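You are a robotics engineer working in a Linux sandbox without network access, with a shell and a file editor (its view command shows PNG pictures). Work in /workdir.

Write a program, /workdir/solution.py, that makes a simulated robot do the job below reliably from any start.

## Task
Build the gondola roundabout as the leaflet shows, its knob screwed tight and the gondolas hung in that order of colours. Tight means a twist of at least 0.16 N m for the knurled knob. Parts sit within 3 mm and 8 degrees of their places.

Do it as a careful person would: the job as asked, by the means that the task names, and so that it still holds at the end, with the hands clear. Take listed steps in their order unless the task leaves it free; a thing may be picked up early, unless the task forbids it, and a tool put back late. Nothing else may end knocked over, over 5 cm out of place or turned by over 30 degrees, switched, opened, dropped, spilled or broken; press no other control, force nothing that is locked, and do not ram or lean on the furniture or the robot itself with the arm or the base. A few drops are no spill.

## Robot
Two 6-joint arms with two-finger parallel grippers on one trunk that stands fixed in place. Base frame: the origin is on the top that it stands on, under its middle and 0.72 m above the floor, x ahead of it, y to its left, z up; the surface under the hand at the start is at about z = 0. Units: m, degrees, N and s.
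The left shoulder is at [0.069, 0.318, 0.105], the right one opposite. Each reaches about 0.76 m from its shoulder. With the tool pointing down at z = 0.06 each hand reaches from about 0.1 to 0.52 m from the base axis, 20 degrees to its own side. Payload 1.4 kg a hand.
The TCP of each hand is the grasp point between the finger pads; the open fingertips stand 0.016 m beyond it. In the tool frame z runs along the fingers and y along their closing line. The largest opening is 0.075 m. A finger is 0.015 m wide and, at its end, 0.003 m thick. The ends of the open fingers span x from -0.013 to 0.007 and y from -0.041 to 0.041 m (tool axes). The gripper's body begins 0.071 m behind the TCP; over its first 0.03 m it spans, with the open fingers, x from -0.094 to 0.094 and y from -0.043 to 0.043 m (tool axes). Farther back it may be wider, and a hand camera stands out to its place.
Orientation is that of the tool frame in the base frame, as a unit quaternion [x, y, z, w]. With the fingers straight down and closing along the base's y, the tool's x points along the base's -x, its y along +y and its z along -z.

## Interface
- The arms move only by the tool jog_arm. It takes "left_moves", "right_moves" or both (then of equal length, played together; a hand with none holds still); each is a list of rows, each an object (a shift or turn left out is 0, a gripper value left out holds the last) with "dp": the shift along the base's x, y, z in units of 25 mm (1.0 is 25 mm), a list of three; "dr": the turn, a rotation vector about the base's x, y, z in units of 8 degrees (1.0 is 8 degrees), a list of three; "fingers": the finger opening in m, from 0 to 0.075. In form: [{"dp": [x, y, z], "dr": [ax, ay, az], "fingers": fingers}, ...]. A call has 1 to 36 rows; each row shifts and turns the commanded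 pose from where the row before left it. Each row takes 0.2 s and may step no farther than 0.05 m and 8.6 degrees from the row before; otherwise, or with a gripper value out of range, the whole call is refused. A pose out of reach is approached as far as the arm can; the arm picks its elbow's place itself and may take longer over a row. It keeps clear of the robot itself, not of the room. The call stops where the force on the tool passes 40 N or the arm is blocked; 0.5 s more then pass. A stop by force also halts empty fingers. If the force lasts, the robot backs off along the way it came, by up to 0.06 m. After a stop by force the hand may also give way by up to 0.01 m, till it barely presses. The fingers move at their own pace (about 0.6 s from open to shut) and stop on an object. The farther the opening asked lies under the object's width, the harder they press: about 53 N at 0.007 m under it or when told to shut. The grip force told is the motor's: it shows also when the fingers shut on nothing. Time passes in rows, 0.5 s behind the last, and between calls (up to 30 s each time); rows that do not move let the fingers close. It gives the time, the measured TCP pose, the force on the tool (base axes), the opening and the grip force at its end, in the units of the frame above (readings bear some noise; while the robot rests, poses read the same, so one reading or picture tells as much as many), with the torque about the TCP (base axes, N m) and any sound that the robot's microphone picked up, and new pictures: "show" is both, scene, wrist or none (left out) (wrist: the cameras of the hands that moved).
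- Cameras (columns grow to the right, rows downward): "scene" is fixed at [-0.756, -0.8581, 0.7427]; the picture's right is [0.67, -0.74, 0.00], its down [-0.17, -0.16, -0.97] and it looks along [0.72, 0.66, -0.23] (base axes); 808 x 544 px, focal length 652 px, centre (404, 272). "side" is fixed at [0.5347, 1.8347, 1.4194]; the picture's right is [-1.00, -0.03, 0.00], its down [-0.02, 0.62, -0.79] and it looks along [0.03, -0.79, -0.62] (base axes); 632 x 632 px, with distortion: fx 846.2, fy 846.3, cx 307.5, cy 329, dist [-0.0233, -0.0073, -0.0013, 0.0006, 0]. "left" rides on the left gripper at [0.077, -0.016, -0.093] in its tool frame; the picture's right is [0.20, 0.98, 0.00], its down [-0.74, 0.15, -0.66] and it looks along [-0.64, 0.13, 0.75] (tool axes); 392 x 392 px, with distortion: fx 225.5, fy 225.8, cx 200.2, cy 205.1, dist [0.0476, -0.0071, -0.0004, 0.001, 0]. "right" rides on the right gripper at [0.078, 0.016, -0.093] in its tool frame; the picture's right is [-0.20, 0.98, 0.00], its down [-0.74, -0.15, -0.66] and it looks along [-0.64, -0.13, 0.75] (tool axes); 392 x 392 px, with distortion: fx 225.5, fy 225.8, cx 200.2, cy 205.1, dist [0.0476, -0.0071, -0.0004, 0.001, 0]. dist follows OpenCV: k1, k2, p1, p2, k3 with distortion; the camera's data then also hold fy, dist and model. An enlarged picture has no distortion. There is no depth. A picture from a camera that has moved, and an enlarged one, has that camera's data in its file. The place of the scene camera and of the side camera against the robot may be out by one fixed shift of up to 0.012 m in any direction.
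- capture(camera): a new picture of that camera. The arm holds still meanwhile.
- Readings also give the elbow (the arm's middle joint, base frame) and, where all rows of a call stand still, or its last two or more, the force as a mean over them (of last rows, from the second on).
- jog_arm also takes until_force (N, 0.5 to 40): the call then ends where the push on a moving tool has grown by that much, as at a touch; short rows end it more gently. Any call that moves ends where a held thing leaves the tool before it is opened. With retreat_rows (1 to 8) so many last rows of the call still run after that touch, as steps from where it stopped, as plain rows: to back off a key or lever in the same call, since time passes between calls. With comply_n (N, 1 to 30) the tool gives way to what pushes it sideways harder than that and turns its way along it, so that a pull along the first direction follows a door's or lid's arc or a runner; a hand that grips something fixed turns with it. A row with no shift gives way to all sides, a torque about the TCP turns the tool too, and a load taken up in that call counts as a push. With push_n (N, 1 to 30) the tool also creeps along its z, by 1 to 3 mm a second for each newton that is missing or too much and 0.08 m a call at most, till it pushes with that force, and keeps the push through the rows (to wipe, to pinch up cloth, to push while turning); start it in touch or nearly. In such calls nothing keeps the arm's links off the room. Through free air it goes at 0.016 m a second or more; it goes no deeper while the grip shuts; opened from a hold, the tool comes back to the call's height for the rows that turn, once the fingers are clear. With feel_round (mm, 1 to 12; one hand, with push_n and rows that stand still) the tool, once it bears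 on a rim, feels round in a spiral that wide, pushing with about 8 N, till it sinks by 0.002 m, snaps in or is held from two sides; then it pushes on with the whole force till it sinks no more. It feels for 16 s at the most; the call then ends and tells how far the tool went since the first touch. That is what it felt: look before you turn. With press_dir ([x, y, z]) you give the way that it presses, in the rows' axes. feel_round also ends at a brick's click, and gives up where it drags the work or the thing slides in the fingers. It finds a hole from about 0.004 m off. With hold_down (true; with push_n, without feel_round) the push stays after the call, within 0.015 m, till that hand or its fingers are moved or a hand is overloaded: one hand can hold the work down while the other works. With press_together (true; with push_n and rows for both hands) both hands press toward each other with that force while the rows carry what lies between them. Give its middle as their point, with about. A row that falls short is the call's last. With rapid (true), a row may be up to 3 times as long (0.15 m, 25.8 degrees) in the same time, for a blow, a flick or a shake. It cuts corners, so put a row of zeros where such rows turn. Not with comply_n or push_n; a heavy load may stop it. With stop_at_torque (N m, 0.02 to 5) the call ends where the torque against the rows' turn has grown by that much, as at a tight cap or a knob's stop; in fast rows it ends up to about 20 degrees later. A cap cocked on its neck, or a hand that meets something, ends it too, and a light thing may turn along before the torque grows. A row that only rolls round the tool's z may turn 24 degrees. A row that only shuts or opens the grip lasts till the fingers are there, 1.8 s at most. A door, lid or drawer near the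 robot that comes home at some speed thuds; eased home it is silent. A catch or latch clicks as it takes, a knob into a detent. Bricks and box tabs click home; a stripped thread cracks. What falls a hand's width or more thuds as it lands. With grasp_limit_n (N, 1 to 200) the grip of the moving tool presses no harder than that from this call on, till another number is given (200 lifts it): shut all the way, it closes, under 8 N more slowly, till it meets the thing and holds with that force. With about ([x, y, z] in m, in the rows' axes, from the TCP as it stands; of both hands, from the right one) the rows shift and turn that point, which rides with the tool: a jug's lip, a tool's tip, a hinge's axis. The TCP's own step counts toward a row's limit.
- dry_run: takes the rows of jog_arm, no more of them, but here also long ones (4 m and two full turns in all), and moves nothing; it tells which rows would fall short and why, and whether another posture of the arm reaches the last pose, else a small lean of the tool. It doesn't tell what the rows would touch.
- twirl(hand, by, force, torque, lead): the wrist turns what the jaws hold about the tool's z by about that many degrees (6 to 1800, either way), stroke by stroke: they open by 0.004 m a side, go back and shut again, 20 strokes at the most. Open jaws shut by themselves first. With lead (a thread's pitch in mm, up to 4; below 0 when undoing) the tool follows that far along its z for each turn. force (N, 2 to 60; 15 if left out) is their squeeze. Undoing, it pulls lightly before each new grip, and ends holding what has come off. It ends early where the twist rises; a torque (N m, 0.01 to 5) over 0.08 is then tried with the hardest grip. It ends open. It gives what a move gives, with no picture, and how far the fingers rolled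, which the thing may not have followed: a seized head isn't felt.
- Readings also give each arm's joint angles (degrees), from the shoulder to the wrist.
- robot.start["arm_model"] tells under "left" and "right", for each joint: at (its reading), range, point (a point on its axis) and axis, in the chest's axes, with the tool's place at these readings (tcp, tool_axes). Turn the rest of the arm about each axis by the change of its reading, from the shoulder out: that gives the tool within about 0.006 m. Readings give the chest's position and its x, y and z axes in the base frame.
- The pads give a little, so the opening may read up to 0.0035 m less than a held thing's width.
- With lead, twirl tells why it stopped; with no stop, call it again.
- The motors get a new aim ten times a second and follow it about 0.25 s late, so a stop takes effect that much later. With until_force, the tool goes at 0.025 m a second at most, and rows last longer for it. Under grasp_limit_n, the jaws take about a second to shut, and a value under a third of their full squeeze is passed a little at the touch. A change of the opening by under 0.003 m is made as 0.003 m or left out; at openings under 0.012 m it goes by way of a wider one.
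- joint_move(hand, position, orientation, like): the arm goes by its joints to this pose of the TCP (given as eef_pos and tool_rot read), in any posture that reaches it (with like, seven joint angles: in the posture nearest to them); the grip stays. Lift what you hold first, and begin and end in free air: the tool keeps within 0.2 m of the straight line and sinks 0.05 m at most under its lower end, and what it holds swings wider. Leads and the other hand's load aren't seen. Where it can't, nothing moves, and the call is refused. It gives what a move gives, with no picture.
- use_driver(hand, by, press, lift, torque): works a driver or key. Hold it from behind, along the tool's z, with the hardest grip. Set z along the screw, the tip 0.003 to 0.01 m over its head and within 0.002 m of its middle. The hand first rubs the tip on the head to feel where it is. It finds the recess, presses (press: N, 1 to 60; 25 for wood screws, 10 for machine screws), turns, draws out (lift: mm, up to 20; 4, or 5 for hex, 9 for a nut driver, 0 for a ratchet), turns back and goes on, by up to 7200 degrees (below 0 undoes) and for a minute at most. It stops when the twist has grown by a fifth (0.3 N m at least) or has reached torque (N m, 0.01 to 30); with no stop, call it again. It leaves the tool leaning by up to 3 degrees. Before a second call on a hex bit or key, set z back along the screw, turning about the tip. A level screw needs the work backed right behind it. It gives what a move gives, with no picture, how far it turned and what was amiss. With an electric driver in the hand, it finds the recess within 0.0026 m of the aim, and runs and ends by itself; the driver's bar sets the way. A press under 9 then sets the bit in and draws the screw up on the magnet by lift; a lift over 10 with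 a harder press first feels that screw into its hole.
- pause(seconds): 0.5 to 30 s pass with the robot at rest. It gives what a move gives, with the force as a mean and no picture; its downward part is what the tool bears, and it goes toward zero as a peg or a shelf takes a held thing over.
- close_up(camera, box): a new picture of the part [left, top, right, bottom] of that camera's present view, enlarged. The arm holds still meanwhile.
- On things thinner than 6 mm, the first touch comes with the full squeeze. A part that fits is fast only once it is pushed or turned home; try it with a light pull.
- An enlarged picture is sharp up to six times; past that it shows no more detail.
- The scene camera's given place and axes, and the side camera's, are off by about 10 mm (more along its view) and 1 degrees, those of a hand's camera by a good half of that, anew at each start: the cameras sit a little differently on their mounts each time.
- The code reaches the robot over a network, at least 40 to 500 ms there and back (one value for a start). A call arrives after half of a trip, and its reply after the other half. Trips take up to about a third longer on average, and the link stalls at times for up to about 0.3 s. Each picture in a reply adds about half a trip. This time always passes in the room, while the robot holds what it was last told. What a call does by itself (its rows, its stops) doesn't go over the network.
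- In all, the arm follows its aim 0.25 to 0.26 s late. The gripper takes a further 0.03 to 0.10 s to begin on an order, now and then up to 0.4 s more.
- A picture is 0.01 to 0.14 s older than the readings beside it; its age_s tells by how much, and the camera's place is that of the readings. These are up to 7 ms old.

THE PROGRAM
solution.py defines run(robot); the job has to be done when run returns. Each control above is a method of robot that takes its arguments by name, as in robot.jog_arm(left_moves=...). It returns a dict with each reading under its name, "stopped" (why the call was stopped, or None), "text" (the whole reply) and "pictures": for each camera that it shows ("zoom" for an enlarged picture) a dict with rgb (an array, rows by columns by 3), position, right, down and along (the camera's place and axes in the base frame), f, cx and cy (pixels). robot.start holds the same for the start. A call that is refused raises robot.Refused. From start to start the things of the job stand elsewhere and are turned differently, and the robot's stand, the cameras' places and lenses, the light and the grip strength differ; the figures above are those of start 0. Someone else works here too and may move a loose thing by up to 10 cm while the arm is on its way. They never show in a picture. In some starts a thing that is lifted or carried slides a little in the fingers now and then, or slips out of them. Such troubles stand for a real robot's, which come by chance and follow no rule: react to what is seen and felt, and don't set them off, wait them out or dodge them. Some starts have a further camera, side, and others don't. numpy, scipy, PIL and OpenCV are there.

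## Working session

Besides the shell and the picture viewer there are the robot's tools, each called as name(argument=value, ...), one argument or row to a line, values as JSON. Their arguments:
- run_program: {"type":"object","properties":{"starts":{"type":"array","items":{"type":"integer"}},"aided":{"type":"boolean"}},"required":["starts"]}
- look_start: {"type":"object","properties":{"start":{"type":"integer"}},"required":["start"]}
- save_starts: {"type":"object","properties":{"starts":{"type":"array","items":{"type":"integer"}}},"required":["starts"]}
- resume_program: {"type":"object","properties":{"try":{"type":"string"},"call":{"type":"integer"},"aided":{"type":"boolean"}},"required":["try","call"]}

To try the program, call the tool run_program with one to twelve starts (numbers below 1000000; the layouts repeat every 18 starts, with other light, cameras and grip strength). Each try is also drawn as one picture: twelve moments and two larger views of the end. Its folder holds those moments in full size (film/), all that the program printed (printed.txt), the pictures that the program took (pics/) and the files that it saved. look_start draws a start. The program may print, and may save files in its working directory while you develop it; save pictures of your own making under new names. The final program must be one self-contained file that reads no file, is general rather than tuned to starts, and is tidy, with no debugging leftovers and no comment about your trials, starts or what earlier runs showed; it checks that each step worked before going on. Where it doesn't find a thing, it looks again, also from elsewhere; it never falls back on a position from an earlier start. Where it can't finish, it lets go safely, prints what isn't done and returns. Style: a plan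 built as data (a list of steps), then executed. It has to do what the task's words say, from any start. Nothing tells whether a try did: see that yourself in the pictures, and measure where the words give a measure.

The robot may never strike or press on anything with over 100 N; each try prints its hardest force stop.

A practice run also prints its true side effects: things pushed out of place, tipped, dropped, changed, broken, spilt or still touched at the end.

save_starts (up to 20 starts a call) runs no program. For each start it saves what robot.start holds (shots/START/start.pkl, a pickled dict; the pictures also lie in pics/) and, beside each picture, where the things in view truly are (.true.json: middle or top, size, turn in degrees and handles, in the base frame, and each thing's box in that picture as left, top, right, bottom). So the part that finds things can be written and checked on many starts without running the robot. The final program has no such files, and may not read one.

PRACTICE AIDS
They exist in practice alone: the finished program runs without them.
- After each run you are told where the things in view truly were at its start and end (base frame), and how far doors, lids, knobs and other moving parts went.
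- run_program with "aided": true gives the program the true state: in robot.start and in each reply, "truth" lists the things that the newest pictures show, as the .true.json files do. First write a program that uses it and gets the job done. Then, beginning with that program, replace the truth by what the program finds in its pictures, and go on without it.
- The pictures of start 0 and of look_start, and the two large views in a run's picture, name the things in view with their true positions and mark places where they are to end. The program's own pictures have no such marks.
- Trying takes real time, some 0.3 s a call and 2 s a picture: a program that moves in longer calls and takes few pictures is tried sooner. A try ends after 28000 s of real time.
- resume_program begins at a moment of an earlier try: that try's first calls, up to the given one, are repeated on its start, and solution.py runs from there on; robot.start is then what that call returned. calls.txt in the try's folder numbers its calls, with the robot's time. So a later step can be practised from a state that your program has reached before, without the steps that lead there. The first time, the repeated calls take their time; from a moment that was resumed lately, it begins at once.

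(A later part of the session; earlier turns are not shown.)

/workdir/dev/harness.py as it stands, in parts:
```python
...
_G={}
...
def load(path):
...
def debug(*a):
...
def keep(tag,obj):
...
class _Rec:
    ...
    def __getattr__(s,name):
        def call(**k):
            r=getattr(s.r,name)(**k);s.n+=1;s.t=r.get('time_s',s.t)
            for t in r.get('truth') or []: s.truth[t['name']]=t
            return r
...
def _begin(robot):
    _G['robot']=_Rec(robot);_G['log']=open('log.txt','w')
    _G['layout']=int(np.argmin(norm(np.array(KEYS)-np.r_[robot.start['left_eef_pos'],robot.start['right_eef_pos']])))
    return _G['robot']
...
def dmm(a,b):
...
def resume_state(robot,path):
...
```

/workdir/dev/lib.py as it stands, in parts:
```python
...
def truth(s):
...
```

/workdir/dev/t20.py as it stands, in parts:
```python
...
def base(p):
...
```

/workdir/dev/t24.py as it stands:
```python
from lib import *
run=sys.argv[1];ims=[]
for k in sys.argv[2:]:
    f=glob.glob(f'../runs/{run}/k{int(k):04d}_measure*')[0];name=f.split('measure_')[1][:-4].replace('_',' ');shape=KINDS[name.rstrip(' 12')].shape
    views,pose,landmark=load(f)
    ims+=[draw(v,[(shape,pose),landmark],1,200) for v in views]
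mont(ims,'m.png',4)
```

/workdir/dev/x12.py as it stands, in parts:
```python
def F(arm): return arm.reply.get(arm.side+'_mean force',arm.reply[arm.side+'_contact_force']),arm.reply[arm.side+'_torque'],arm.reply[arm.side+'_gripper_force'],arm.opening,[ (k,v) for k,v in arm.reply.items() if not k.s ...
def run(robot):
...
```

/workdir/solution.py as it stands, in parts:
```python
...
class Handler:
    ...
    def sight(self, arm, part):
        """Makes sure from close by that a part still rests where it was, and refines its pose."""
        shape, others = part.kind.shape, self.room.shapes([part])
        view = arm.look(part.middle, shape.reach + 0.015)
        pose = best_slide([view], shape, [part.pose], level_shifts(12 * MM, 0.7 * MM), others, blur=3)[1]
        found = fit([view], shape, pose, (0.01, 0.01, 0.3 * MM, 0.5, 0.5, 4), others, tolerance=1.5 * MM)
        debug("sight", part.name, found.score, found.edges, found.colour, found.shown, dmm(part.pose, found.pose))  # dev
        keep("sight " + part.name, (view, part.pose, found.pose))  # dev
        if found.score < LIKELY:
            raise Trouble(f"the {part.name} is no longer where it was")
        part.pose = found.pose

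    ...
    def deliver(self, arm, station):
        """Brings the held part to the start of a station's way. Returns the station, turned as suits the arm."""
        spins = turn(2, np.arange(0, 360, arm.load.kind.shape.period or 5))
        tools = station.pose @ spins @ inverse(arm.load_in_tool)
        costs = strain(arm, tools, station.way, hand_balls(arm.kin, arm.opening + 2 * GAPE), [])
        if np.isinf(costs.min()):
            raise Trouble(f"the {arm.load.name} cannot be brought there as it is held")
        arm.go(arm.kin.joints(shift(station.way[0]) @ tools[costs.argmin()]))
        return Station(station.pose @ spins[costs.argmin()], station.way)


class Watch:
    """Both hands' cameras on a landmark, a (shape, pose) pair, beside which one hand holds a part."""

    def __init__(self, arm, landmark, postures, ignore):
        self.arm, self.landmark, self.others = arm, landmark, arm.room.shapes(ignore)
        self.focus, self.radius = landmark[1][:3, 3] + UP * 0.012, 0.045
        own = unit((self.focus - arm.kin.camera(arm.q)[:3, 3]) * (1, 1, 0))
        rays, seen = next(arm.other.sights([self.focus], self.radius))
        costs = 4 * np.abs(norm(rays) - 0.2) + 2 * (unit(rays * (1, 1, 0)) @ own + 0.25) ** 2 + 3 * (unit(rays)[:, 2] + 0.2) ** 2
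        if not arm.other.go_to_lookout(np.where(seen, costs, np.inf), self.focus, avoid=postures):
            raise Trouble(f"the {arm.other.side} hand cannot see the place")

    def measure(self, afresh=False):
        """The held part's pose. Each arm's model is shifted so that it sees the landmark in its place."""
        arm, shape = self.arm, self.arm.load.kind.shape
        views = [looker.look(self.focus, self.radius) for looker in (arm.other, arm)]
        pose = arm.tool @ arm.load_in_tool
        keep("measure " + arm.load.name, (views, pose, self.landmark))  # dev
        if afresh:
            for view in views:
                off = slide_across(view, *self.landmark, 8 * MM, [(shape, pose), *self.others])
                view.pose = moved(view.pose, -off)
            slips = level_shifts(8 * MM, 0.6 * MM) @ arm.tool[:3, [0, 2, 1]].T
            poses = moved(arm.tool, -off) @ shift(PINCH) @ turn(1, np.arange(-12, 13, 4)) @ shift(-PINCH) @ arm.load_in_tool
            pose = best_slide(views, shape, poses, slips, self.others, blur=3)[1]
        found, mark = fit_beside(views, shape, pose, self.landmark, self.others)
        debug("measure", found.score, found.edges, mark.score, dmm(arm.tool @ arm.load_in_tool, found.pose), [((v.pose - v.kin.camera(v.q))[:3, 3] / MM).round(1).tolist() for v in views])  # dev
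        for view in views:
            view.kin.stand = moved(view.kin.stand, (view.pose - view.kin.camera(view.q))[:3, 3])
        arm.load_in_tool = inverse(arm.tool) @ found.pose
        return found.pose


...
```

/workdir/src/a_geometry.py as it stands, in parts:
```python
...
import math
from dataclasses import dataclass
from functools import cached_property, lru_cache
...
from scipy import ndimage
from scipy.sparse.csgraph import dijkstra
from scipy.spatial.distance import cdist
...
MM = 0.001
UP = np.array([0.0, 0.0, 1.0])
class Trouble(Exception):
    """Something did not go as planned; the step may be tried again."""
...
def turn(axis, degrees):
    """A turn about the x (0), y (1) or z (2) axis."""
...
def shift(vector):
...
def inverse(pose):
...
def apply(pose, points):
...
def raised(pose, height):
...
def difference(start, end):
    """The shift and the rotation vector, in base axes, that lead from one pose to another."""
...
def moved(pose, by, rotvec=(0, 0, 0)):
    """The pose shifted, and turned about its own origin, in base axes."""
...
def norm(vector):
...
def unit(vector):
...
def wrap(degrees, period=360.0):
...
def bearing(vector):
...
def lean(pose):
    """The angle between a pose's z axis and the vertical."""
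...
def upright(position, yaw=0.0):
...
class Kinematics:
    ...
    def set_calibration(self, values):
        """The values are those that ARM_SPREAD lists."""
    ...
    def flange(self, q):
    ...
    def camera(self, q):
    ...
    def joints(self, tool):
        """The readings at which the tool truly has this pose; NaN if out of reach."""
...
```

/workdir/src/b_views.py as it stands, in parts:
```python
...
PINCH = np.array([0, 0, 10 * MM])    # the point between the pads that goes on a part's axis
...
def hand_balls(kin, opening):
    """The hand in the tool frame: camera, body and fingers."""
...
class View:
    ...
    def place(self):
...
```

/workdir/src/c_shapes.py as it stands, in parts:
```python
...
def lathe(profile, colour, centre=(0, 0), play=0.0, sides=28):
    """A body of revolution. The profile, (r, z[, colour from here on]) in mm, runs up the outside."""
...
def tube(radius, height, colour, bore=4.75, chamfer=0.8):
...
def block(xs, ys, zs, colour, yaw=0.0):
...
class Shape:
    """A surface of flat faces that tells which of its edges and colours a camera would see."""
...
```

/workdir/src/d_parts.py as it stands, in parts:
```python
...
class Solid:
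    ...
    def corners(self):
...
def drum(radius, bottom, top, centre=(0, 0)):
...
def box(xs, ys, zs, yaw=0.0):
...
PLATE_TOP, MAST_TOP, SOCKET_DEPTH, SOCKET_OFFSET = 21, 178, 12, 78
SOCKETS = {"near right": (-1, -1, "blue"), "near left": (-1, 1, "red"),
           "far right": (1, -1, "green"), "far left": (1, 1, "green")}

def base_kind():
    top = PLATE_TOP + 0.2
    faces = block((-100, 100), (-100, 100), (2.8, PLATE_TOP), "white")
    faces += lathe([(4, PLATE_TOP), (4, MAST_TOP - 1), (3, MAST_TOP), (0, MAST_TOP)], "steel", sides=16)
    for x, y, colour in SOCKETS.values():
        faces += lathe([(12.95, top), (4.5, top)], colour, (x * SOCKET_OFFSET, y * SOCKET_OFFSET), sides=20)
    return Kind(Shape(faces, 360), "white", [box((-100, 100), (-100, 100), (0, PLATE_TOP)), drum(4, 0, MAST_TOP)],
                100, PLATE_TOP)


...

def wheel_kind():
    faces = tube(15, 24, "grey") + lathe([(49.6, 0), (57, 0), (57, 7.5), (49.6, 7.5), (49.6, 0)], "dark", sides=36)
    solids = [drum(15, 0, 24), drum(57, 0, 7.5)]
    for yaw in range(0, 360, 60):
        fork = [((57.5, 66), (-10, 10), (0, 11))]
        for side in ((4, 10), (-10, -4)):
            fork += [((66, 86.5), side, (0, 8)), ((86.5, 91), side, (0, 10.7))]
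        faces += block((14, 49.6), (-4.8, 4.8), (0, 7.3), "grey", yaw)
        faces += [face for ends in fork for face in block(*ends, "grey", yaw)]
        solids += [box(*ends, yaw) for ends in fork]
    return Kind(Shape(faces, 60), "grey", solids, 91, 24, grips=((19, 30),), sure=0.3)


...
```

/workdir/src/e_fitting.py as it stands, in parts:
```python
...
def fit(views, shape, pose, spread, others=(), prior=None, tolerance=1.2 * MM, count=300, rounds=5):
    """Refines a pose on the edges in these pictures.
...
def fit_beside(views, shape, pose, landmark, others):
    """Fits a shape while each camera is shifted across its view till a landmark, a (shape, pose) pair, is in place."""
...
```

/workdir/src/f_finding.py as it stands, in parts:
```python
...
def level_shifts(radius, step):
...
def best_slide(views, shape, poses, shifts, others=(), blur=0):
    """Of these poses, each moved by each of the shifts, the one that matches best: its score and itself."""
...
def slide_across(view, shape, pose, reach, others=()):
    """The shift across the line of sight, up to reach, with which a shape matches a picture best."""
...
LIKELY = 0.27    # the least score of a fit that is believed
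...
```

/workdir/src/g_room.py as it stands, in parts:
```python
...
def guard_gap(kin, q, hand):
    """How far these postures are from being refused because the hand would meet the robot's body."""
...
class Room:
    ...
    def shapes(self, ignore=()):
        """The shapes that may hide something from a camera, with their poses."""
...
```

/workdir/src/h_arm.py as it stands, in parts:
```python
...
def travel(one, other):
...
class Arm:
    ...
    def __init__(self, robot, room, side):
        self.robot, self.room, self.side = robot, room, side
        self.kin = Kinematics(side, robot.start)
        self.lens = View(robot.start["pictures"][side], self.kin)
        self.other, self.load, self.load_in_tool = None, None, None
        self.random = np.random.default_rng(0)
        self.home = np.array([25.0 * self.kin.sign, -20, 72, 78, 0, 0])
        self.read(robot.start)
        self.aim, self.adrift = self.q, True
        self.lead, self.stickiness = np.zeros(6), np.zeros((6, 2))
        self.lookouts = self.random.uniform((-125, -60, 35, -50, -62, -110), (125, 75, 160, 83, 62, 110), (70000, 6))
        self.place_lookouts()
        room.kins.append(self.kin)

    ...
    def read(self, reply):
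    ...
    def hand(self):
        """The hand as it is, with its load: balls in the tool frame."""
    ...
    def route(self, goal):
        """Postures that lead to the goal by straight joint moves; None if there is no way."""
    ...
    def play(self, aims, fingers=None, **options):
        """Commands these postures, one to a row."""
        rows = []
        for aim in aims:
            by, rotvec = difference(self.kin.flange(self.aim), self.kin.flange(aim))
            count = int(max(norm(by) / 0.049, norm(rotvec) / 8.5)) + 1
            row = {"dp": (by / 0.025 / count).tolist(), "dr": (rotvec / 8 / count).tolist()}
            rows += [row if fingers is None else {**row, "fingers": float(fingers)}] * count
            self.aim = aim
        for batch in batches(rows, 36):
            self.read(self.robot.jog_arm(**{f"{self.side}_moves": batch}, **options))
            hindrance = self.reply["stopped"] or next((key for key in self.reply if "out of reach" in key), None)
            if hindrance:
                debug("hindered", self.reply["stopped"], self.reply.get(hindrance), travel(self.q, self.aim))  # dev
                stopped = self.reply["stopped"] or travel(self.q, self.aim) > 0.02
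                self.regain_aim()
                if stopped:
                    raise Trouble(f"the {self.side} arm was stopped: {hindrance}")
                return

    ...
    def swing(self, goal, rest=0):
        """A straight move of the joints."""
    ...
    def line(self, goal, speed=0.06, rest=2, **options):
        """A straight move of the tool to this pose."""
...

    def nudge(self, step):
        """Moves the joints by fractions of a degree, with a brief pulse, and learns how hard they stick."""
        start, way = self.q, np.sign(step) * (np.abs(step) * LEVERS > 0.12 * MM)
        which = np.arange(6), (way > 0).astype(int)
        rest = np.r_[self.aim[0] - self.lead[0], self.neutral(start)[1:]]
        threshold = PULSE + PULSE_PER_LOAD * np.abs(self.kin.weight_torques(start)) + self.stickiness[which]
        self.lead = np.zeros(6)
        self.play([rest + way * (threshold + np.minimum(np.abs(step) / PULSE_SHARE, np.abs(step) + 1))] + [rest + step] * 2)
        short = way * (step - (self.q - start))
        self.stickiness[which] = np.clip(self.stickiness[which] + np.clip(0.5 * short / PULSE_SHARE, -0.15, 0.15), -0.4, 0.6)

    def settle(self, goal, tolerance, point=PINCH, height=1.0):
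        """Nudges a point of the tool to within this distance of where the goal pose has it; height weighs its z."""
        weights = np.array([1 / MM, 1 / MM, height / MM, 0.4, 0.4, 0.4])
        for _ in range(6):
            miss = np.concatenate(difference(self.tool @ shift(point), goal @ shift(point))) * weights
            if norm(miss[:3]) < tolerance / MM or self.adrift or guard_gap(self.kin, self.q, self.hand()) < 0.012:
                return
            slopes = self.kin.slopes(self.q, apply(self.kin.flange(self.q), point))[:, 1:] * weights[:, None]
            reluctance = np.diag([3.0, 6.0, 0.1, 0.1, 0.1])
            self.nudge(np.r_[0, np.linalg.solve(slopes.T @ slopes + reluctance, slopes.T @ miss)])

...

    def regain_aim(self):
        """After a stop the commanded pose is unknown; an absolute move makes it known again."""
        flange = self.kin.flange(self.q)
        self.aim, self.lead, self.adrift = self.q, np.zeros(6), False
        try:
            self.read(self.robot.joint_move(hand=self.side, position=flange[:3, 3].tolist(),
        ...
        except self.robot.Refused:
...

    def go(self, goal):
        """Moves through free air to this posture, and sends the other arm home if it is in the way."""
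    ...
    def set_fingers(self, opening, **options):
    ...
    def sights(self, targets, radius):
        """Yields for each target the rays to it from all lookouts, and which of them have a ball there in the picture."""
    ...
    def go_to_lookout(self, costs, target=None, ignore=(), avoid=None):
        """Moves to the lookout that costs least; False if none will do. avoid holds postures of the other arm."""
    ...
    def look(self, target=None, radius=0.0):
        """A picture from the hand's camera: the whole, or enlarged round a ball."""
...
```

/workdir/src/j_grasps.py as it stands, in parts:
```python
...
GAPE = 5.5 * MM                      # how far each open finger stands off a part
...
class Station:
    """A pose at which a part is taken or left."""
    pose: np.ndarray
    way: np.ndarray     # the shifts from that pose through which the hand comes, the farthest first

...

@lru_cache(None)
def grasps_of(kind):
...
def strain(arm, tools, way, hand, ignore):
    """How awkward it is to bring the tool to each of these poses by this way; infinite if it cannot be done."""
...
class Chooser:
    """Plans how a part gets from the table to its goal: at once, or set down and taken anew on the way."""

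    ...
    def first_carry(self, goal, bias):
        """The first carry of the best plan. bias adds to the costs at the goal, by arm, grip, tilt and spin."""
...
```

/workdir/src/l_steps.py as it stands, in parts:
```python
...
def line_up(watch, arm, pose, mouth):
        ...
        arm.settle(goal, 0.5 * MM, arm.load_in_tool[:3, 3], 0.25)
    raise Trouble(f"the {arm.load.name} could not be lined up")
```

```bash
cd /workdir
python - <<'EOF'
import re
def sub(f,a,b,n=1):
    s=open(f).read();assert s.count(a)>=1,(f,a);open(f,'w').write(s.replace(a,b) if n==0 else s.replace(a,b,n))
f='src/d_parts.py'
sub(f,'''def base_kind():
    top = PLATE_TOP + 0.2
    faces = block((-100, 100), (-100, 100), (2.8, PLATE_TOP), "white")
    faces += lathe([(4, PLATE_TOP), (4, MAST_TOP - 1), (3, MAST_TOP), (0, MAST_TOP)], "steel", sides=16)
    for x, y, colour in SOCKETS.values():
        faces += lathe([(12.95, top), (4.5, top)], colour''','''def base_kind():
    top = PLATE_TOP + 0.2
    faces = block((-100, 100), (-100, 100), (2.8, PLATE_TOP), "white")
    faces += lathe([(4, PLATE_TOP), (4, MAST_TOP - 1), (3, MAST_TOP), (0, MAST_TOP)], "steel", sides=16)
    for x, y, colour in SOCKETS.values():
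        faces += lathe([(12.95, top), (5.3, top)], colour''')
sub(f,'''def wheel_kind():
    faces = tube(15, 24, "grey") + lathe([(49.6, 0), (57, 0), (57, 7.5), (49.6, 7.5), (49.6, 0)], "dark", sides=36)
    solids = [drum(15, 0, 24), drum(57, 0, 7.5)]
    for yaw in range(0, 360, 60):
        fork = [((57.5, 66), (-10, 10), (0, 11))]
        for side in ((4, 10), (-10, -4)):
            fork += [((66, 86.5), side, (0, 8)), ((86.5, 91), side, (0, 10.7))]
        faces += block((14, 49.6), (-4.8, 4.8), (0, 7.3), "grey", yaw)
        faces += [face for ends in fork for face in block(*ends, "grey", yaw)]
        solids += [box(*ends, yaw) for ends in fork]
''','''FORK = [((57.5, 66), (-10, 10), (0, 11))] + [(xs, ys, (0, top)) for xs, top in (((66, 86.5), 8), ((86.5, 91), 10.7))
                                             for ys in ((4, 10), (-10, -4))]


def wheel_sector(yaw):
    """The faces of one fork with its spoke and its sixth of the rim."""
    rim = lathe([(49.6, 0), (57, 0), (57, 7.5), (49.6, 7.5), (49.6, 0)], "dark", sides=36)
    return ([face for face in rim if abs(wrap(bearing(face.corners.mean(0)) - yaw)) < 30]
            + [face for ends in FORK + [((14, 49.6), (-4.8, 4.8), (0, 7.3))] for face in block(*ends, "grey", yaw)])


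def wheel_kind():
    faces, solids = tube(15, 24, "grey"), [drum(15, 0, 24), drum(57, 0, 7.5)]
    for yaw in range(0, 360, 60):
        faces += wheel_sector(yaw)
        solids += [box(*ends, yaw) for ends in FORK]
''')
f='src/h_arm.py'
s=open(f).read();i=s.index('    def settle(');j=s.index('    def regain_aim')
s=s[:i]+'''    def settle(self, goal, point=PINCH, gauge=np.eye(3) / MM):
        """Nudges a point of the tool to where the goal pose has it. gauge turns a miss into shares of what is allowed."""
        weights = block_diag(gauge, 0.4 * MM * np.linalg.norm(gauge, 2) * np.eye(3))
        reluctance = np.diag([3.0, 6.0, 0.1, 0.1, 0.1]) * (MM * np.linalg.norm(gauge, 2)) ** 2
        for _ in range(6):
            miss = weights @ np.concatenate(difference(self.tool @ shift(point), goal @ shift(point)))
            if norm(miss[:3]) < 1 or self.adrift or guard_gap(self.kin, self.q, self.hand()) < 0.012:
                return
            slopes = weights @ self.kin.slopes(self.q, apply(self.kin.flange(self.q), point))[:, 1:]
            self.nudge(np.r_[0, np.linalg.solve(slopes.T @ slopes + reluctance, slopes.T @ miss)])

    def follow(self, route):
        if travel(route[-1], self.q) > 8 * MM or len(route) > 1:
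            self.regain_aim()
            for via in route:
                self.swing(via, rest=2 * (via is route[-1]))

'''+s[j:]
s=s.replace('''        """After a stop the commanded pose is unknown; an absolute move makes it known again."""''','''        """The commanded pose drifts, and is unknown after a stop; an absolute move makes it known again."""''')
open(f,'w').write(s)
sub('src/a_geometry.py','from scipy.sparse','from scipy.linalg import block_diag\nfrom scipy.sparse')
f='src/j_grasps.py'
s=open(f).read();i=s.index('    way: np.ndarray');j=s.index('@lru_cache(None)')
s=s[:i]+'''    laden: np.ndarray   # the shift from there at which the hand, with the part, is in free air
    empty: np.ndarray   # the same for the hand alone

    @property
    def way(self):
        return np.r_[[self.empty], np.linspace(self.laden, 0, 4)]


def table_station(kind, pose):
    """A part on the table is reached from straight above."""
    rise = 0.055 if lean(pose) < 45 and kind.height - kind.grips[0][0] > 20 else 0.04
    return Station(pose, UP * rise, UP * rise)


'''+s[j:]
open(f,'w').write(s)
EOF
cat > src/k_handling.py <<'EOF'
# ---------------------------------------------------------------- taking, carrying and leaving a part

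FULL_GRIP = 200


def sight(arm, part):
    """Makes sure from close by that a part still rests where it was. Returns its pose as this arm sees it."""
    shape, others = part.kind.shape, arm.room.shapes([part])
    view = arm.look(part.middle, shape.reach + 0.015)
    off, ray = slide_across(view, shape, part.pose, 12 * MM, others), unit(part.middle - view.pose[:3, 3])
    off -= ray * (off * ray) @ (1, 1, 5) / ((ray * ray) @ (1, 1, 5)) if False else ray * ((off * ray) @ (1, 1, 5) / ((ray * ray) @ (1, 1, 5)))
    found = fit([view], shape, shift(off) @ part.pose, (MM, MM, 0.4 * MM, 0.5, 0.5, 4), others, tolerance=1.5 * MM)
    debug("sight", part.name, found.score, found.edges, found.colour, found.shown, dmm(part.pose, found.pose))  # dev
    keep("sight " + part.name, (view, part.pose, found.pose))  # dev
    if found.score < LIKELY:
        raise Trouble(f"the {part.name} is no longer where it was")
    return found.pose


def take(part, carry):
    arm, station = carry.arm, table_station(part.kind, part.pose)
    arm.set_fingers(carry.width + 2 * GAPE)
    arm.go(arm.kin.joints(shift(station.empty) @ part.pose @ carry.tool_in_part))
    arm.refuge, part.pose = arm.tool, sight(arm, part)
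    tool = part.pose @ carry.tool_in_part
    arm.line(tool, 0.04)
    debug("down", dmm(tool, arm.tool))  # dev
    arm.settle(tool)
    arm.set_fingers(0.0, grasp_limit_n=FULL_GRIP)
    debug("gripped", arm.opening, carry.width, arm.reply[arm.side + "_gripper_force"], dmm(tool, arm.tool))  # dev
    if not 0.6 * carry.width < arm.opening < carry.width + 4 * MM:
        arm.set_fingers(carry.width + 2 * GAPE)
        raise Trouble(f"the fingers did not close on the {part.name}")
    in_tool = inverse(arm.tool) @ part.pose
    in_tool[1, 3] -= apply(in_tool @ carry.tool_in_part, PINCH)[1]    # the fingers centre it
    arm.load, arm.load_in_tool, part.pose = part, in_tool, None
    arm.refuge = shift(station.laden) @ arm.tool
    arm.back_out()


def deliver(arm, station):
    """Brings the held part to the start of its way into a station. Returns the station, turned as suits the arm."""
    spins = turn(2, np.arange(0, 360, arm.load.kind.shape.period or 5))
    tools = station.pose @ spins @ inverse(arm.load_in_tool)
    costs = strain(arm, tools, station.way, hand_balls(arm.kin, arm.opening + 2 * GAPE), [])
    if np.isinf(costs.min()):
        raise Trouble(f"the {arm.load.name} cannot be brought there as it is held")
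    arm.go(arm.kin.joints(shift(station.laden) @ tools[costs.argmin()]))
    arm.refuge = arm.tool
    return replace(station, pose=station.pose @ spins[costs.argmin()])


def let_go(arm, pose, refuge):
    """Leaves the held part, which comes to rest in this pose, and withdraws the tool to refuge."""
    arm.set_fingers(arm.opening + 2 * GAPE)
    arm.load.pose, arm.load, arm.refuge = pose, None, refuge
    arm.back_out()


def set_down(arm, station):
    tool = station.pose @ inverse(arm.load_in_tool)
    arm.line(raised(tool, -2 * MM), 0.03)
    debug("set down", dmm(tool, arm.tool), arm.reply[arm.side + "_contact_force"])  # dev
    let_go(arm, moved(station.pose, difference(tool, arm.tool)[0] * (1, 1, 0)), shift(station.empty) @ arm.tool)


def fetch(room, arms, part, goal, bias):
    """Brings a part to the start of its way into the goal. Returns the arm that holds it, and the goal as turned."""
    for _ in range(5):
        carry = Chooser(room, arms, part).first_carry(goal, bias)
        take(part, carry)
        station = deliver(carry.arm, carry.to)
        if carry.to is goal:
            return carry.arm, station
        set_down(carry.arm, station)
    raise Trouble(f"the {part.name} could not be brought to its place")


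class Watch:
    """Both hands' cameras on a landmark, a (shape, pose) pair, beside which one hand holds a part."""

    RADIUS = 0.045

    def __init__(self, arm, station, landmark, focus, owner):
        self.arm, self.landmark, self.focus, self.others = arm, landmark, focus, arm.room.shapes([owner])
        self.afresh = True
        own = unit((focus - arm.kin.camera(arm.q)[:3, 3]) * (1, 1, 0))
        rays, seen = next(arm.other.sights([focus], self.RADIUS))
        costs = 4 * np.abs(norm(rays) - 0.2) + 2 * (unit(rays * (1, 1, 0)) @ own + 0.25) ** 2 + 3 * (unit(rays)[:, 2] + 0.2) ** 2
        postures = arm.kin.joints(shift(station.way) @ station.pose @ inverse(arm.load_in_tool))
        if not arm.other.go_to_lookout(np.where(seen, costs, np.inf), focus, avoid=postures):
            raise Trouble(f"the {arm.other.side} hand cannot see the place")

    def measure(self):
        """The held part's pose. Each arm's model is shifted so that it sees the landmark in its place."""
        arm, shape = self.arm, self.arm.load.kind.shape
        views = [looker.look(self.focus, self.RADIUS) for looker in (arm.other, arm)]
        pose = arm.tool @ arm.load_in_tool
        if self.afresh:
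            for view in views:
                off = slide_across(view, *self.landmark, 8 * MM, [(shape, pose), *self.others])
                view.pose = moved(view.pose, -off)
            slips = level_shifts(8 * MM, 0.6 * MM) @ arm.tool[:3, [0, 2, 1]].T
            poses = moved(arm.tool, -off) @ shift(PINCH) @ turn(1, np.arange(-12, 13, 4)) @ shift(-PINCH) @ arm.load_in_tool
            pose = best_slide(views, shape, poses, slips, self.others, blur=3)[1]
        found, mark = fit_beside(views, shape, pose, self.landmark, self.others)
        keep("measure " + arm.load.name, (views, found.pose, self.landmark))  # dev
        debug("measure", found.score, found.edges, mark.score, dmm(arm.tool @ arm.load_in_tool, found.pose), [((v.pose - v.kin.camera(v.q))[:3, 3] / MM).round(1).tolist() for v in views])  # dev
        self.afresh = False
        for view in views:
            view.kin.stand = moved(view.kin.stand, (view.pose - view.kin.camera(view.q))[:3, 3])
        arm.load_in_tool = inverse(arm.tool) @ found.pose
        return found.pose

    def line_up(self, pose, point, gauge):
        """Brings a point of the held part to where this pose has it. gauge turns a miss into shares of what is allowed."""
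        arm = self.arm
        for _ in range(8):
            seen = self.measure()
            miss = apply(seen, point) - apply(pose, point)
            debug("  miss", miss / MM, gauge @ miss, lean(seen))  # dev
            if norm(gauge @ miss) < 1 and lean(seen) < 2.5:
                return
            goal = pose @ inverse(arm.load_in_tool)
            if norm(miss) > 3 * MM or lean(seen) > 2:
                arm.line(goal, 0.025)
            arm.settle(goal, apply(arm.load_in_tool, point), 1.6 * gauge)
        raise Trouble(f"the {arm.load.name} could not be lined up")


EOF
python - <<'EOF'
def sub(f,a,b,n=1):
    s=open(f).read();assert s.count(a)>=1,(f,a);open(f,'w').write(s.replace(a,b) if n==0 else s.replace(a,b,n))
sub('/workdir/src/k_handling.py','''    off -= ray * (off * ray) @ (1, 1, 5) / ((ray * ray) @ (1, 1, 5)) if False else ray * ((off * ray) @ (1, 1, 5) / ((ray * ray) @ (1, 1, 5)))
''','''    off -= ray * np.dot(off * ray, (1, 1, 5)) / np.dot(ray * ray, (1, 1, 5))    # rather aside than higher or lower
''')
sub('/workdir/src/a_geometry.py','import dataclass','import dataclass, replace')
sub('/workdir/src/h_arm.py','''    def nudge(''','''    def back_out(self):
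        """Withdraws the tool from between things, to the pose noted on the way in."""
        refuge, self.refuge = self.refuge, None
        if refuge is not None:
            self.line(refuge, 0.045, rest=0)

    def nudge(''')
sub('/workdir/src/h_arm.py','self.other, self.load, self.load_in_tool = None, None, None','self.other = self.load = self.load_in_tool = self.refuge = None')
EOF
cat > dev/sub.py <<'EOF'
def sub(f,a,b):
    import glob
    f=glob.glob(f'/workdir/src/{f}_*.py')[0] if len(f)==1 else f
    s=open(f).read();assert s.count(a)==1,(f,s.count(a),a);open(f,'w').write(s.replace(a,b))
def between(f,a,b,new):
    import glob
    f=glob.glob(f'/workdir/src/{f}_*.py')[0] if len(f)==1 else f
    s=open(f).read();assert s.count(a)==1,(f,s.count(a),a);i=s.index(a);j=s.index(b,i+1) if b else len(s);open(f,'w').write(s[:i]+new+s[j:])
EOF
cat >> dev/harness.py <<'EOF'
class Handler: pass
def F(arm): return arm.reply.get(arm.side+'_mean force',arm.reply[arm.side+'_contact_force']),arm.reply[arm.side+'_torque']
EOF
cat > dev/x13.py <<'EOF'
def TR(*names): debug('TRUTH',[(n,t['centre'],t['yaw'],t['tilt']) for n,t in _G['robot'].truth.items() if n in ('roundabout base','lift wheel')+names])
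def run(robot):
    H=resume_state(robot,'/workdir/runs/032_start12/k0598_stroke.pkl');room=H.room;_G['robot'].n=598;arm=H.W.arm;S=H.surveyor
    for a in H.arms:a.refuge=None
    try:
        let_go(arm,room.base.pose@shift(UP*.166),raised(arm.tool,.03))
        wheel=room.things['wheel'];debug(bearing(wheel.pose[:3,0]));wheel.pose=upright(wheel.pose[:3,3],wrap(bearing(wheel.pose[:3,0]),60)-60)
        for i,c in enumerate(("blue","yellow","red","purple","orange","green")):
            for a in H.arms:a.kin.set_calibration(a.kin.calibration)
            part=room.things[c+' gondola'];fork=wheel.pose@turn(2,-60*i);out=fork[:3,0]
            goal=Station(fork@shift((.0763,0,-.052)),out*.028+UP*.008,UP*.025)
            bias=np.zeros((2,2,1,1));bias[1]+=10;bias[:,1:]=np.inf
            arm,goal=fetch(room,H.arms,part,goal,bias)
            W=Watch(arm,goal,(Shape(wheel_sector(0),360),fork),apply(fork,(.087,0,.005)),wheel)
            gauge=fork[:3,:3].T/np.array([[2.2],[.8],[2]])/MM;rod=UP*.049
            def rel(p): return apply(inverse(fork),apply(p,rod))/MM-(76.3,0,-3),lean(p)
            W.line_up(shift(out*.021+UP*.008)@goal.pose,rod,gauge)
            arm.line(shift(-out*.009)@arm.tool,.015)
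            debug('ENTERED',*rel(W.measure()),*F(arm))
            arm.line(shift(UP*.008)@goal.pose@inverse(arm.load_in_tool),.015)
            W.line_up(shift(UP*.007)@goal.pose,UP*.06,fork[:3,:3].T/np.array([[1.],[2.5],[2.5]])/MM)
            arm.line(raised(arm.tool,-.007),.015)
            p=W.measure();debug('LOW',*rel(p),*F(arm))
            let_go(arm,goal.pose,raised(arm.tool,.025))
            views=[l.look(W.focus,.06) for l in (arm.other,arm)];f,m=fit_beside(views,part.kind.shape,goal.pose,W.landmark,W.others);debug('REST',*rel(f.pose),f.score,m.score)
            keep('measure '+part.name,(views,f.pose,W.landmark))
            TR(part.name);part.fitted=True;keep('done',S)
    except Exception: debug(_tb.format_exc())
    keep('end',S)
EOF
sed -i '/^def line_up/,$d' src/l_steps.py; python dev/build.py x13
```

```text
2097 lines
```

resume_program(
  try="032_start12",
  call=598,
  aided=true,
)

```text
start 12: the program ran to its end; ended at 1645 s after 93 calls; force stops 0; side effects: lift gondola red is still touched; picture: runs/033_start12/film.png
truly, at the start (base frame, m): roundabout base middle [0.31, 0.145, 0.098], turned -90.0 degrees; toy fir middle [0.444, 0.513, 0.044], turned -42.0 degrees; toy fir middle [0.457, 0.295, 0.044], turned 53.0 degrees; red slalom flag middle [0.415, 0.364, 0.041], turned -90.0 degrees; blue slalom flag middle [0.415, 0.296, 0.041], turned -90.0 degrees; station house middle [0.202, 0.514, 0.024], turned 62.0 degrees; station roof middle [0.23, 0.39, 0.02], turned -90.0 degrees; long mast sleeve middle [0.23, 0.305, 0.027], turned -90.0 degrees; short mast sleeve middle [0.226, -0.288, 0.021], turned 174.0 degrees; lift wheel middle [0.277, -0.434, 0.021], turned -137.0 degrees; red gondola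 middle [0.315, 0.313, 0.046], turned 24.0 degrees; yellow gondola middle [0.305, -0.18, 0.046], turned -90.0 degrees; blue gondola middle [0.338, 0.491, 0.046], turned 42.0 degrees; green gondola middle [0.282, -0.131, 0.046], turned 89.0 degrees; orange gondola middle [0.308, 0.43, 0.046], turned 111.0 degrees; purple gondola middle [0.374, 0.288, 0.046], turned -151.0 degrees
truly, at the end (base frame, m): roundabout base middle [0.31, 0.146, 0.098], turned -90.0 degrees; toy fir middle [0.389, 0.068, 0.054], turned -106.0 degrees; toy fir middle [0.457, 0.295, 0.044], turned 53.0 degrees; red slalom flag middle [0.415, 0.364, 0.041], turned -90.0 degrees; blue slalom flag middle [0.232, 0.067, 0.051], turned -90.0 degrees; station house middle [0.311, 0.146, 0.046], turned -30.0 degrees; station roof middle [0.31, 0.146, 0.072], turned -177.0 degrees; long mast sleeve middle [0.311, 0.146, 0.101], turned -164.0 degrees; short mast sleeve middle [0.311, 0.146, 0.131], turned -140.0 degrees; bearing ring middle [0.311, 0.146, 0.147], turned -161.0 degrees; lift wheel middle [0.31, 0.145, 0.164], turned -62.0 degrees; red gondola middle [0.313, 0.314, 0.083], turned 24.0 degrees; yellow gondola middle [0.27, 0.082, 0.134], turned -132.0 degrees; blue gondola middle [0.347, 0.08, 0.133], turned -60.0 degrees; green gondola middle [0.282, -0.131, 0.046], turned 89.0 degrees; orange gondola middle [0.308, 0.43, 0.046], turned 110.0 degrees
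```

```bash
cd /workdir && cat runs/033_start12/log.txt | grep -v regain | cut -c1-200 | head -90; tail -5 runs/033_start12/printed.txt
```

```text
[600 t1456 c1] 120.288
[600 t1456 c4] carry blue gondola left grip 0 tilt 30 cost 3.264 0.48 goal
[605 t1467 c4] sight blue gondola 0.786 0.834 0.924 1.33 [-0.45, 1.41, 0.29] mm [0.54, 0.08, 0.0] deg
[606 t1471 c4] down [2.17, 0.1, 3.44] mm [0.12, -0.49, -0.27] deg
[609 t1476 c4] gripped 0.014 0.016 50.3 [-0.82, 1.11, 0.33] mm [-0.09, 0.41, 0.3] deg
[617 t1500 c13] measure 0.528 0.69 0.568 [1.03, -0.15, 0.34] mm [0.49, 1.36, -0.01] deg [[0.8, -1.2, -0.6], [1.2, 0.9, 0.6]]
[617 t1500 c13]   miss [ 6.363 -7.152  4.845] [4.266 2.359 2.422] 1.202
[624 t1511 c13] measure 0.468 0.606 0.528 [-0.19, 0.02, -0.78] mm [-0.13, 0.2, 0.0] deg [[-0.1, -0.1, -0.1], [0.0, 0.1, -0.2]]
[624 t1511 c13]   miss [-0.093  0.02  -0.585] [-0.029 -0.088 -0.293] 0.38
[627 t1515 c13] measure 0.466 0.598 0.431 [-0.25, -1.0, -0.1] mm [0.07, -0.45, -0.0] deg [[0.5, -0.0, 0.1], [-0.7, -0.8, 0.1]]
[627 t1515 c13] ENTERED [13.464 -1.808  5.4  ] 0.295 [1.46, -1.06, 0.93] [0.0, -0.01, 0.05]
[630 t1519 c13] measure 0.562 0.674 0.426 [1.18, 0.02, 0.22] mm [-0.18, -0.43, -0.0] deg [[0.5, 0.0, 0.2], [0.5, 0.4, 0.2]]
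[630 t1519 c13]   miss [ 0.488 -0.102 -0.708] [ 0.334  0.148 -0.283] 0.382
[633 t1523 c14] measure 0.553 0.629 0.427 [-0.34, -0.12, 0.48] mm [0.79, -0.21, -0.01] deg [[0.2, 0.1, 0.1], [0.1, 0.1, -0.1]]
[633 t1523 c14] LOW [ 1.267  0.108 -0.098] 1.221 [1.24, -1.04, 0.55] [0.05, 0.0, -0.02]
[637 t1528 c14] REST [ 0.695 -0.567 -2.077] 3.046 0.573 0.177
[637 t1528 c14] TRUTH [('roundabout base', [0.31, 0.146, 0.098], -90.0, 0), ('lift wheel', [0.31, 0.145, 0.164], -62.0, 3), ('blue gondola', [0.346, 0.08, 0.133], -60.0, 3)]
[637 t1528 c17] carry yellow gondola left grip 0 tilt 36 cost 4.698 0.785 goal
[645 t1552 c17] sight yellow gondola 0.776 0.816 0.933 1.11 [-1.07, 1.81, -0.05] mm [-0.17, 0.05, -0.0] deg
[646 t1556 c17] down [1.51, -0.04, -6.98] mm [0.42, 0.27, 0.06] deg
[649 t1560 c17] gripped 0.014 0.016 49.6 [0.59, -0.31, -0.44] mm [-0.09, -0.01, -0.0] deg
[658 t1580 c19] measure 0.537 0.68 0.268 [0.26, -2.82, 1.05] mm [0.3, 1.06, 0.01] deg [[0.6, -2.4, -1.1], [1.9, -0.6, 2.2]]
[658 t1580 c19]   miss [-0.045 -9.497  0.072] [3.759 5.836 0.036] 1.176
[663 t1587 c19] measure 0.499 0.629 0.311 [0.96, 0.26, 0.21] mm [0.36, -0.37, -0.0] deg [[0.0, -0.3, 0.1], [0.7, 0.0, -0.2]]
[663 t1587 c19]   miss [ 0.78   0.099 -0.064] [-0.215  0.786 -0.032] 0.96
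[666 t1591 c19] measure 0.513 0.641 0.306 [0.63, 1.18, -0.03] mm [0.37, -0.63, -0.01] deg [[-0.1, 0.8, 0.0], [-0.6, 0.1, -0.4]]
[666 t1591 c19] ENTERED [ 9.991 -1.082  6.814] 2.033 [-0.85, 0.32, -1.04] [0.04, -0.01, 0.0]
[669 t1595 c20] measure 0.506 0.621 0.295 [0.86, 0.44, 0.49] mm [-0.09, -0.33, -0.0] deg [[-0.1, 0.2, 0.4], [0.5, -0.1, 0.2]]
[669 t1595 c20]   miss [-0.713  2.265 -0.27 ] [-1.614 -0.697 -0.108] 0.777
[673 t1600 c20] measure 0.534 0.645 0.272 [0.88, 0.44, 0.14] mm [0.29, -0.59, 0.0] deg [[0.0, -0.2, 0.1], [-0.0, -0.0, 0.2]]
[673 t1600 c20]   miss [ 0.282  0.018 -0.19 ] [-0.156  0.095 -0.076] 0.914
[676 t1604 c20] measure 0.449 0.568 0.316 [-1.6, -1.4, 0.21] mm [-0.31, 0.39, -0.0] deg [[0.0, -0.1, 0.1], [0.2, 0.1, -0.5]]
[676 t1604 c20] LOW [1.224 0.491 0.868] 0.416 [1.08, 0.04, 0.54] [0.02, 0.06, 0.01]
[680 t1609 c20] REST [ 0.182 -0.413 -0.785] 4.333 0.579 0.273
[680 t1609 c20] TRUTH [('roundabout base', [0.31, 0.146, 0.098], -90.0, 0), ('lift wheel', [0.31, 0.145, 0.164], -62.0, 3), ('yellow gondola', [0.27, 0.082, 0.134], -132.0, 3)]
[680 t1609 c23] carry red gondola left grip 0 tilt 24 cost 3.692 0.552 goal
[685 t1622 c23] sight red gondola 0.848 0.876 0.958 1.33 [1.0, 0.94, 0.71] mm [-0.32, -0.12, -0.0] deg
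[686 t1626 c23] down [0.91, 0.23, 2.43] mm [-0.14, -0.2, 0.07] deg
[688 t1628 c23] gripped 0.014 0.016 49.8 [-0.19, 0.5, 0.32] mm [-0.19, 0.18, -0.05] deg
[691 t1645 c41] Traceback (most recent call last):
  File "solution.py", line 2080, in run
    arm,goal=fetch(room,H.arms,part,goal,bias)
             ~~~~~^^^^^^^^^^^^^^^^^^^^^^^^^^^^
  File "solution.py", line 1933, in fetch
    station = deliver(carry.arm, carry.to)
  File "solution.py", line 1909, in deliver
    arm.go(arm.kin.joints(shift(station.laden) @ tools[costs.argmin()]))
    ~~~~~~^^^^^^^^^^^^^^^^^^^^^^^^^^^^^^^^^^^^^^^^^^^^^^^^^^^^^^^^^^^^^^
  File "solution.py", line 1530, in go
    raise Trouble(f"the {self.side} arm finds no free way")
<run_path>.Trouble: the left arm finds no free way
```

```bash
cd /workdir && grep -E "regain|hinder" runs/033_start12/log.txt | cut -c1-150; sed -n '637,660p' runs/033_start12/calls.txt | tr '\n' ';'; cd dev && python t24.py 033_start12 624 637 663 680
```

```text
[602 t1461 c4] regain left False [ 0.026  0.164 -0.211  0.03  -0.132  0.02 ]
[611 t1487 c12] regain left False [-0.092  0.013  0.055  0.261  0.05  -0.019]
[614 t1497 c12] regain right False [-0.077  0.031 -0.041  0.105  0.058 -0.015]
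[639 t1535 c17] regain right False [-0.071  0.024  0.001  0.041 -0.006  0.151]
[642 t1547 c17] regain left False [-0.111 -0.058 -0.007  0.014  0.084 -0.04 ]
[651 t1565 c18] regain left False [-0.017  0.012 -0.001  0.164  0.028 -0.01 ]
[655 t1573 c18] regain right False [ 0.016  0.005 -0.034 -0.021  0.038  0.011]
[682 t1616 c23] regain left False [-0.044 -0.014  0.004 -0.018  0.012 -0.05 ]
[690 t1639 c30] regain right False [-0.082  0.084 -0.055  0.138  0.088 -0.002]
637 1529.4 s close_up;638 1534.2 s jog_arm;639 1535.4 s joint_move;640 1543.6 s jog_arm;641 1545.4 s jog_arm;642 1546.8 s joint_move;643 1548.8 s jog_arm;644 1552.0 s jog_arm;645 1552.5 s close_up;646 1555.7 s jog_arm;647 1557.3 s jog_arm;648 1558.9 s jog_arm;649 1560.3 s jog_arm;650 1562.6 s jog_arm;651 1564.6 s joint_move;652 1566.4 s jog_arm;653 1568.4 s jog_arm;654 1572.0 s jog_arm;655 1573.2 s joint_move;656 1579.8 s jog_arm;657 1580.3 s close_up;658 1581.1 s close_up;659 1583.8 s jog_arm;660 1585.4 s jog_arm;
```

View /workdir/dev/m.png

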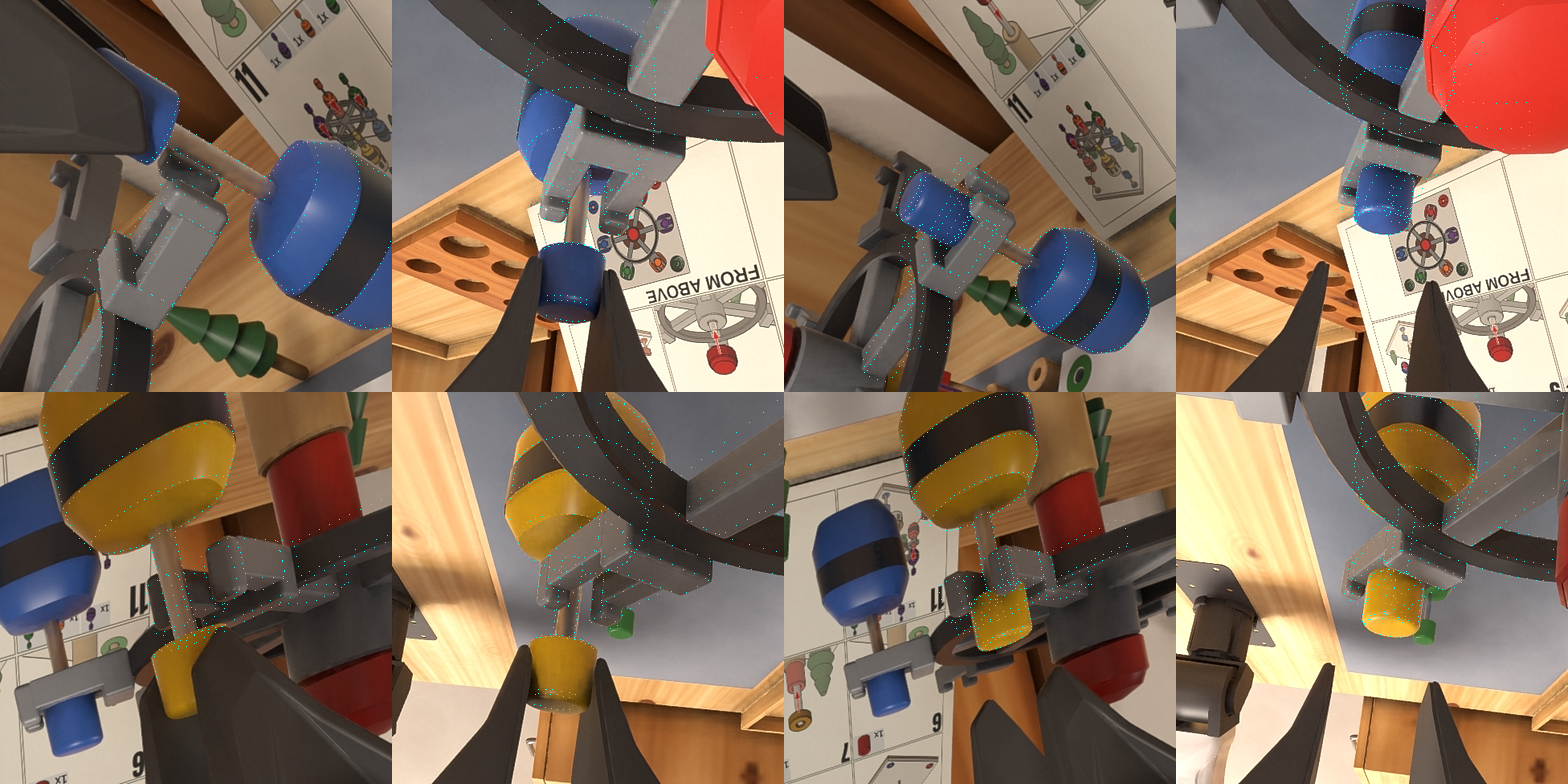

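```bash
cd /workdir
python - <<'EOF'
import sys;sys.path.insert(0,'dev')
from sub import *
sub('/workdir/dev/harness.py',"            for t in r.get('truth')","            _pickle.dump((s.n,name,k,{a:b for a,b in r.items() if a not in ('pictures','truth')},_G.pop('aims',None)),_G['calls']);_G['calls'].flush()\n            for t in r.get('truth')")
sub('/workdir/dev/harness.py',"_G['log']=open('log.txt','w')","_G['log']=open('log.txt','w');_G['calls']=open('calls.pkl','wb')")
sub('h','''        rows = []
        for aim in aims:''','''        rows = []
        _G["aims"] = np.array([self.aim, *aims])  # dev
        for aim in aims:''')
s=open('dev/x13.py').read()
s=s.replace("H=resume_state(robot,'/workdir/runs/032_start12/k0598_stroke.pkl');room=H.room;_G['robot'].n=598;arm=H.W.arm;S=H.surveyor","S=H=resume_state(robot,'/workdir/runs/033_start12/k0637_done.pkl');room=H.room;_G['robot'].n=637")
s=s.replace("let_go(arm,room.base.pose@shift(UP*.166),raised(arm.tool,.03))","pass").replace(";wheel.pose=upright(wheel.pose[:3,3],wrap(bearing(wheel.pose[:3,0]),60)-60)","").replace("            for a in H.arms:a.kin.set_cal","            if i!=1:continue\n            for a in H.arms:a.kin.set_cal").replace("            W=Watch","            break\n            W=Watch")
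open('dev/x14.py','w').write(s)
EOF
cat >> dev/lib.py <<'EOF'
def calls(run):
    out=[]
    with open(f'/workdir/runs/{run}/calls.pkl','rb') as f:
        try:
            while 1: out.append(pickle.load(f))
        except EOFError: return out
EOF
python dev/build.py x14
```

```text
2101 lines
```

resume_program(
  try="033_start12",
  call=637,
)

```text
start 12: the program ran to its end; ended at 1576 s after 19 calls; force stops 0; side effects: lift gondola yellow is still touched; picture: runs/034_start12/film.png
truly, at the start (base frame, m): roundabout base middle [0.31, 0.145, 0.098], turned -90.0 degrees; toy fir middle [0.444, 0.513, 0.044], turned -42.0 degrees; toy fir middle [0.457, 0.295, 0.044], turned 53.0 degrees; red slalom flag middle [0.415, 0.364, 0.041], turned -90.0 degrees; blue slalom flag middle [0.415, 0.296, 0.041], turned -90.0 degrees; station house middle [0.202, 0.514, 0.024], turned 62.0 degrees; station roof middle [0.23, 0.39, 0.02], turned -90.0 degrees; long mast sleeve middle [0.23, 0.305, 0.027], turned -90.0 degrees; short mast sleeve middle [0.226, -0.288, 0.021], turned 174.0 degrees; lift wheel middle [0.277, -0.434, 0.021], turned -137.0 degrees; red gondola middle [0.315, 0.313, 0.046], turned 24.0 degrees; yellow gondola middle [0.305, -0.18, 0.046], turned -90.0 degrees; blue gondola middle [0.338, 0.491, 0.046], turned 42.0 degrees; green gondola middle [0.282, -0.131, 0.046], turned 89.0 degrees; orange gondola middle [0.308, 0.43, 0.046], turned 111.0 degrees; purple gondola middle [0.374, 0.288, 0.046], turned -151.0 degrees
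truly, at the end (base frame, m): roundabout base middle [0.31, 0.146, 0.098], turned -90.0 degrees; toy fir middle [0.389, 0.068, 0.054], turned -106.0 degrees; toy fir middle [0.457, 0.295, 0.044], turned 53.0 degrees; red slalom flag middle [0.415, 0.364, 0.041], turned -90.0 degrees; station house middle [0.311, 0.146, 0.046], turned -30.0 degrees; station roof middle [0.31, 0.146, 0.072], turned -177.0 degrees; long mast sleeve middle [0.311, 0.146, 0.101], turned -164.0 degrees; short mast sleeve middle [0.311, 0.146, 0.131], turned -140.0 degrees; bearing ring middle [0.311, 0.146, 0.147], turned -161.0 degrees; lift wheel middle [0.31, 0.145, 0.164], turned -62.0 degrees; red gondola middle [0.315, 0.313, 0.046], turned 24.0 degrees; yellow gondola middle [0.261, 0.054, 0.144], turned -137.0 degrees; blue gondola middle [0.346, 0.08, 0.133], turned -60.0 degrees; green gondola middle [0.282, -0.131, 0.046], turned 89.0 degrees; orange gondola middle [0.308, 0.43, 0.046], turned 110.0 degrees; purple gondola middle [0.374, 0.288, 0.046], turned -151.0 degrees
```

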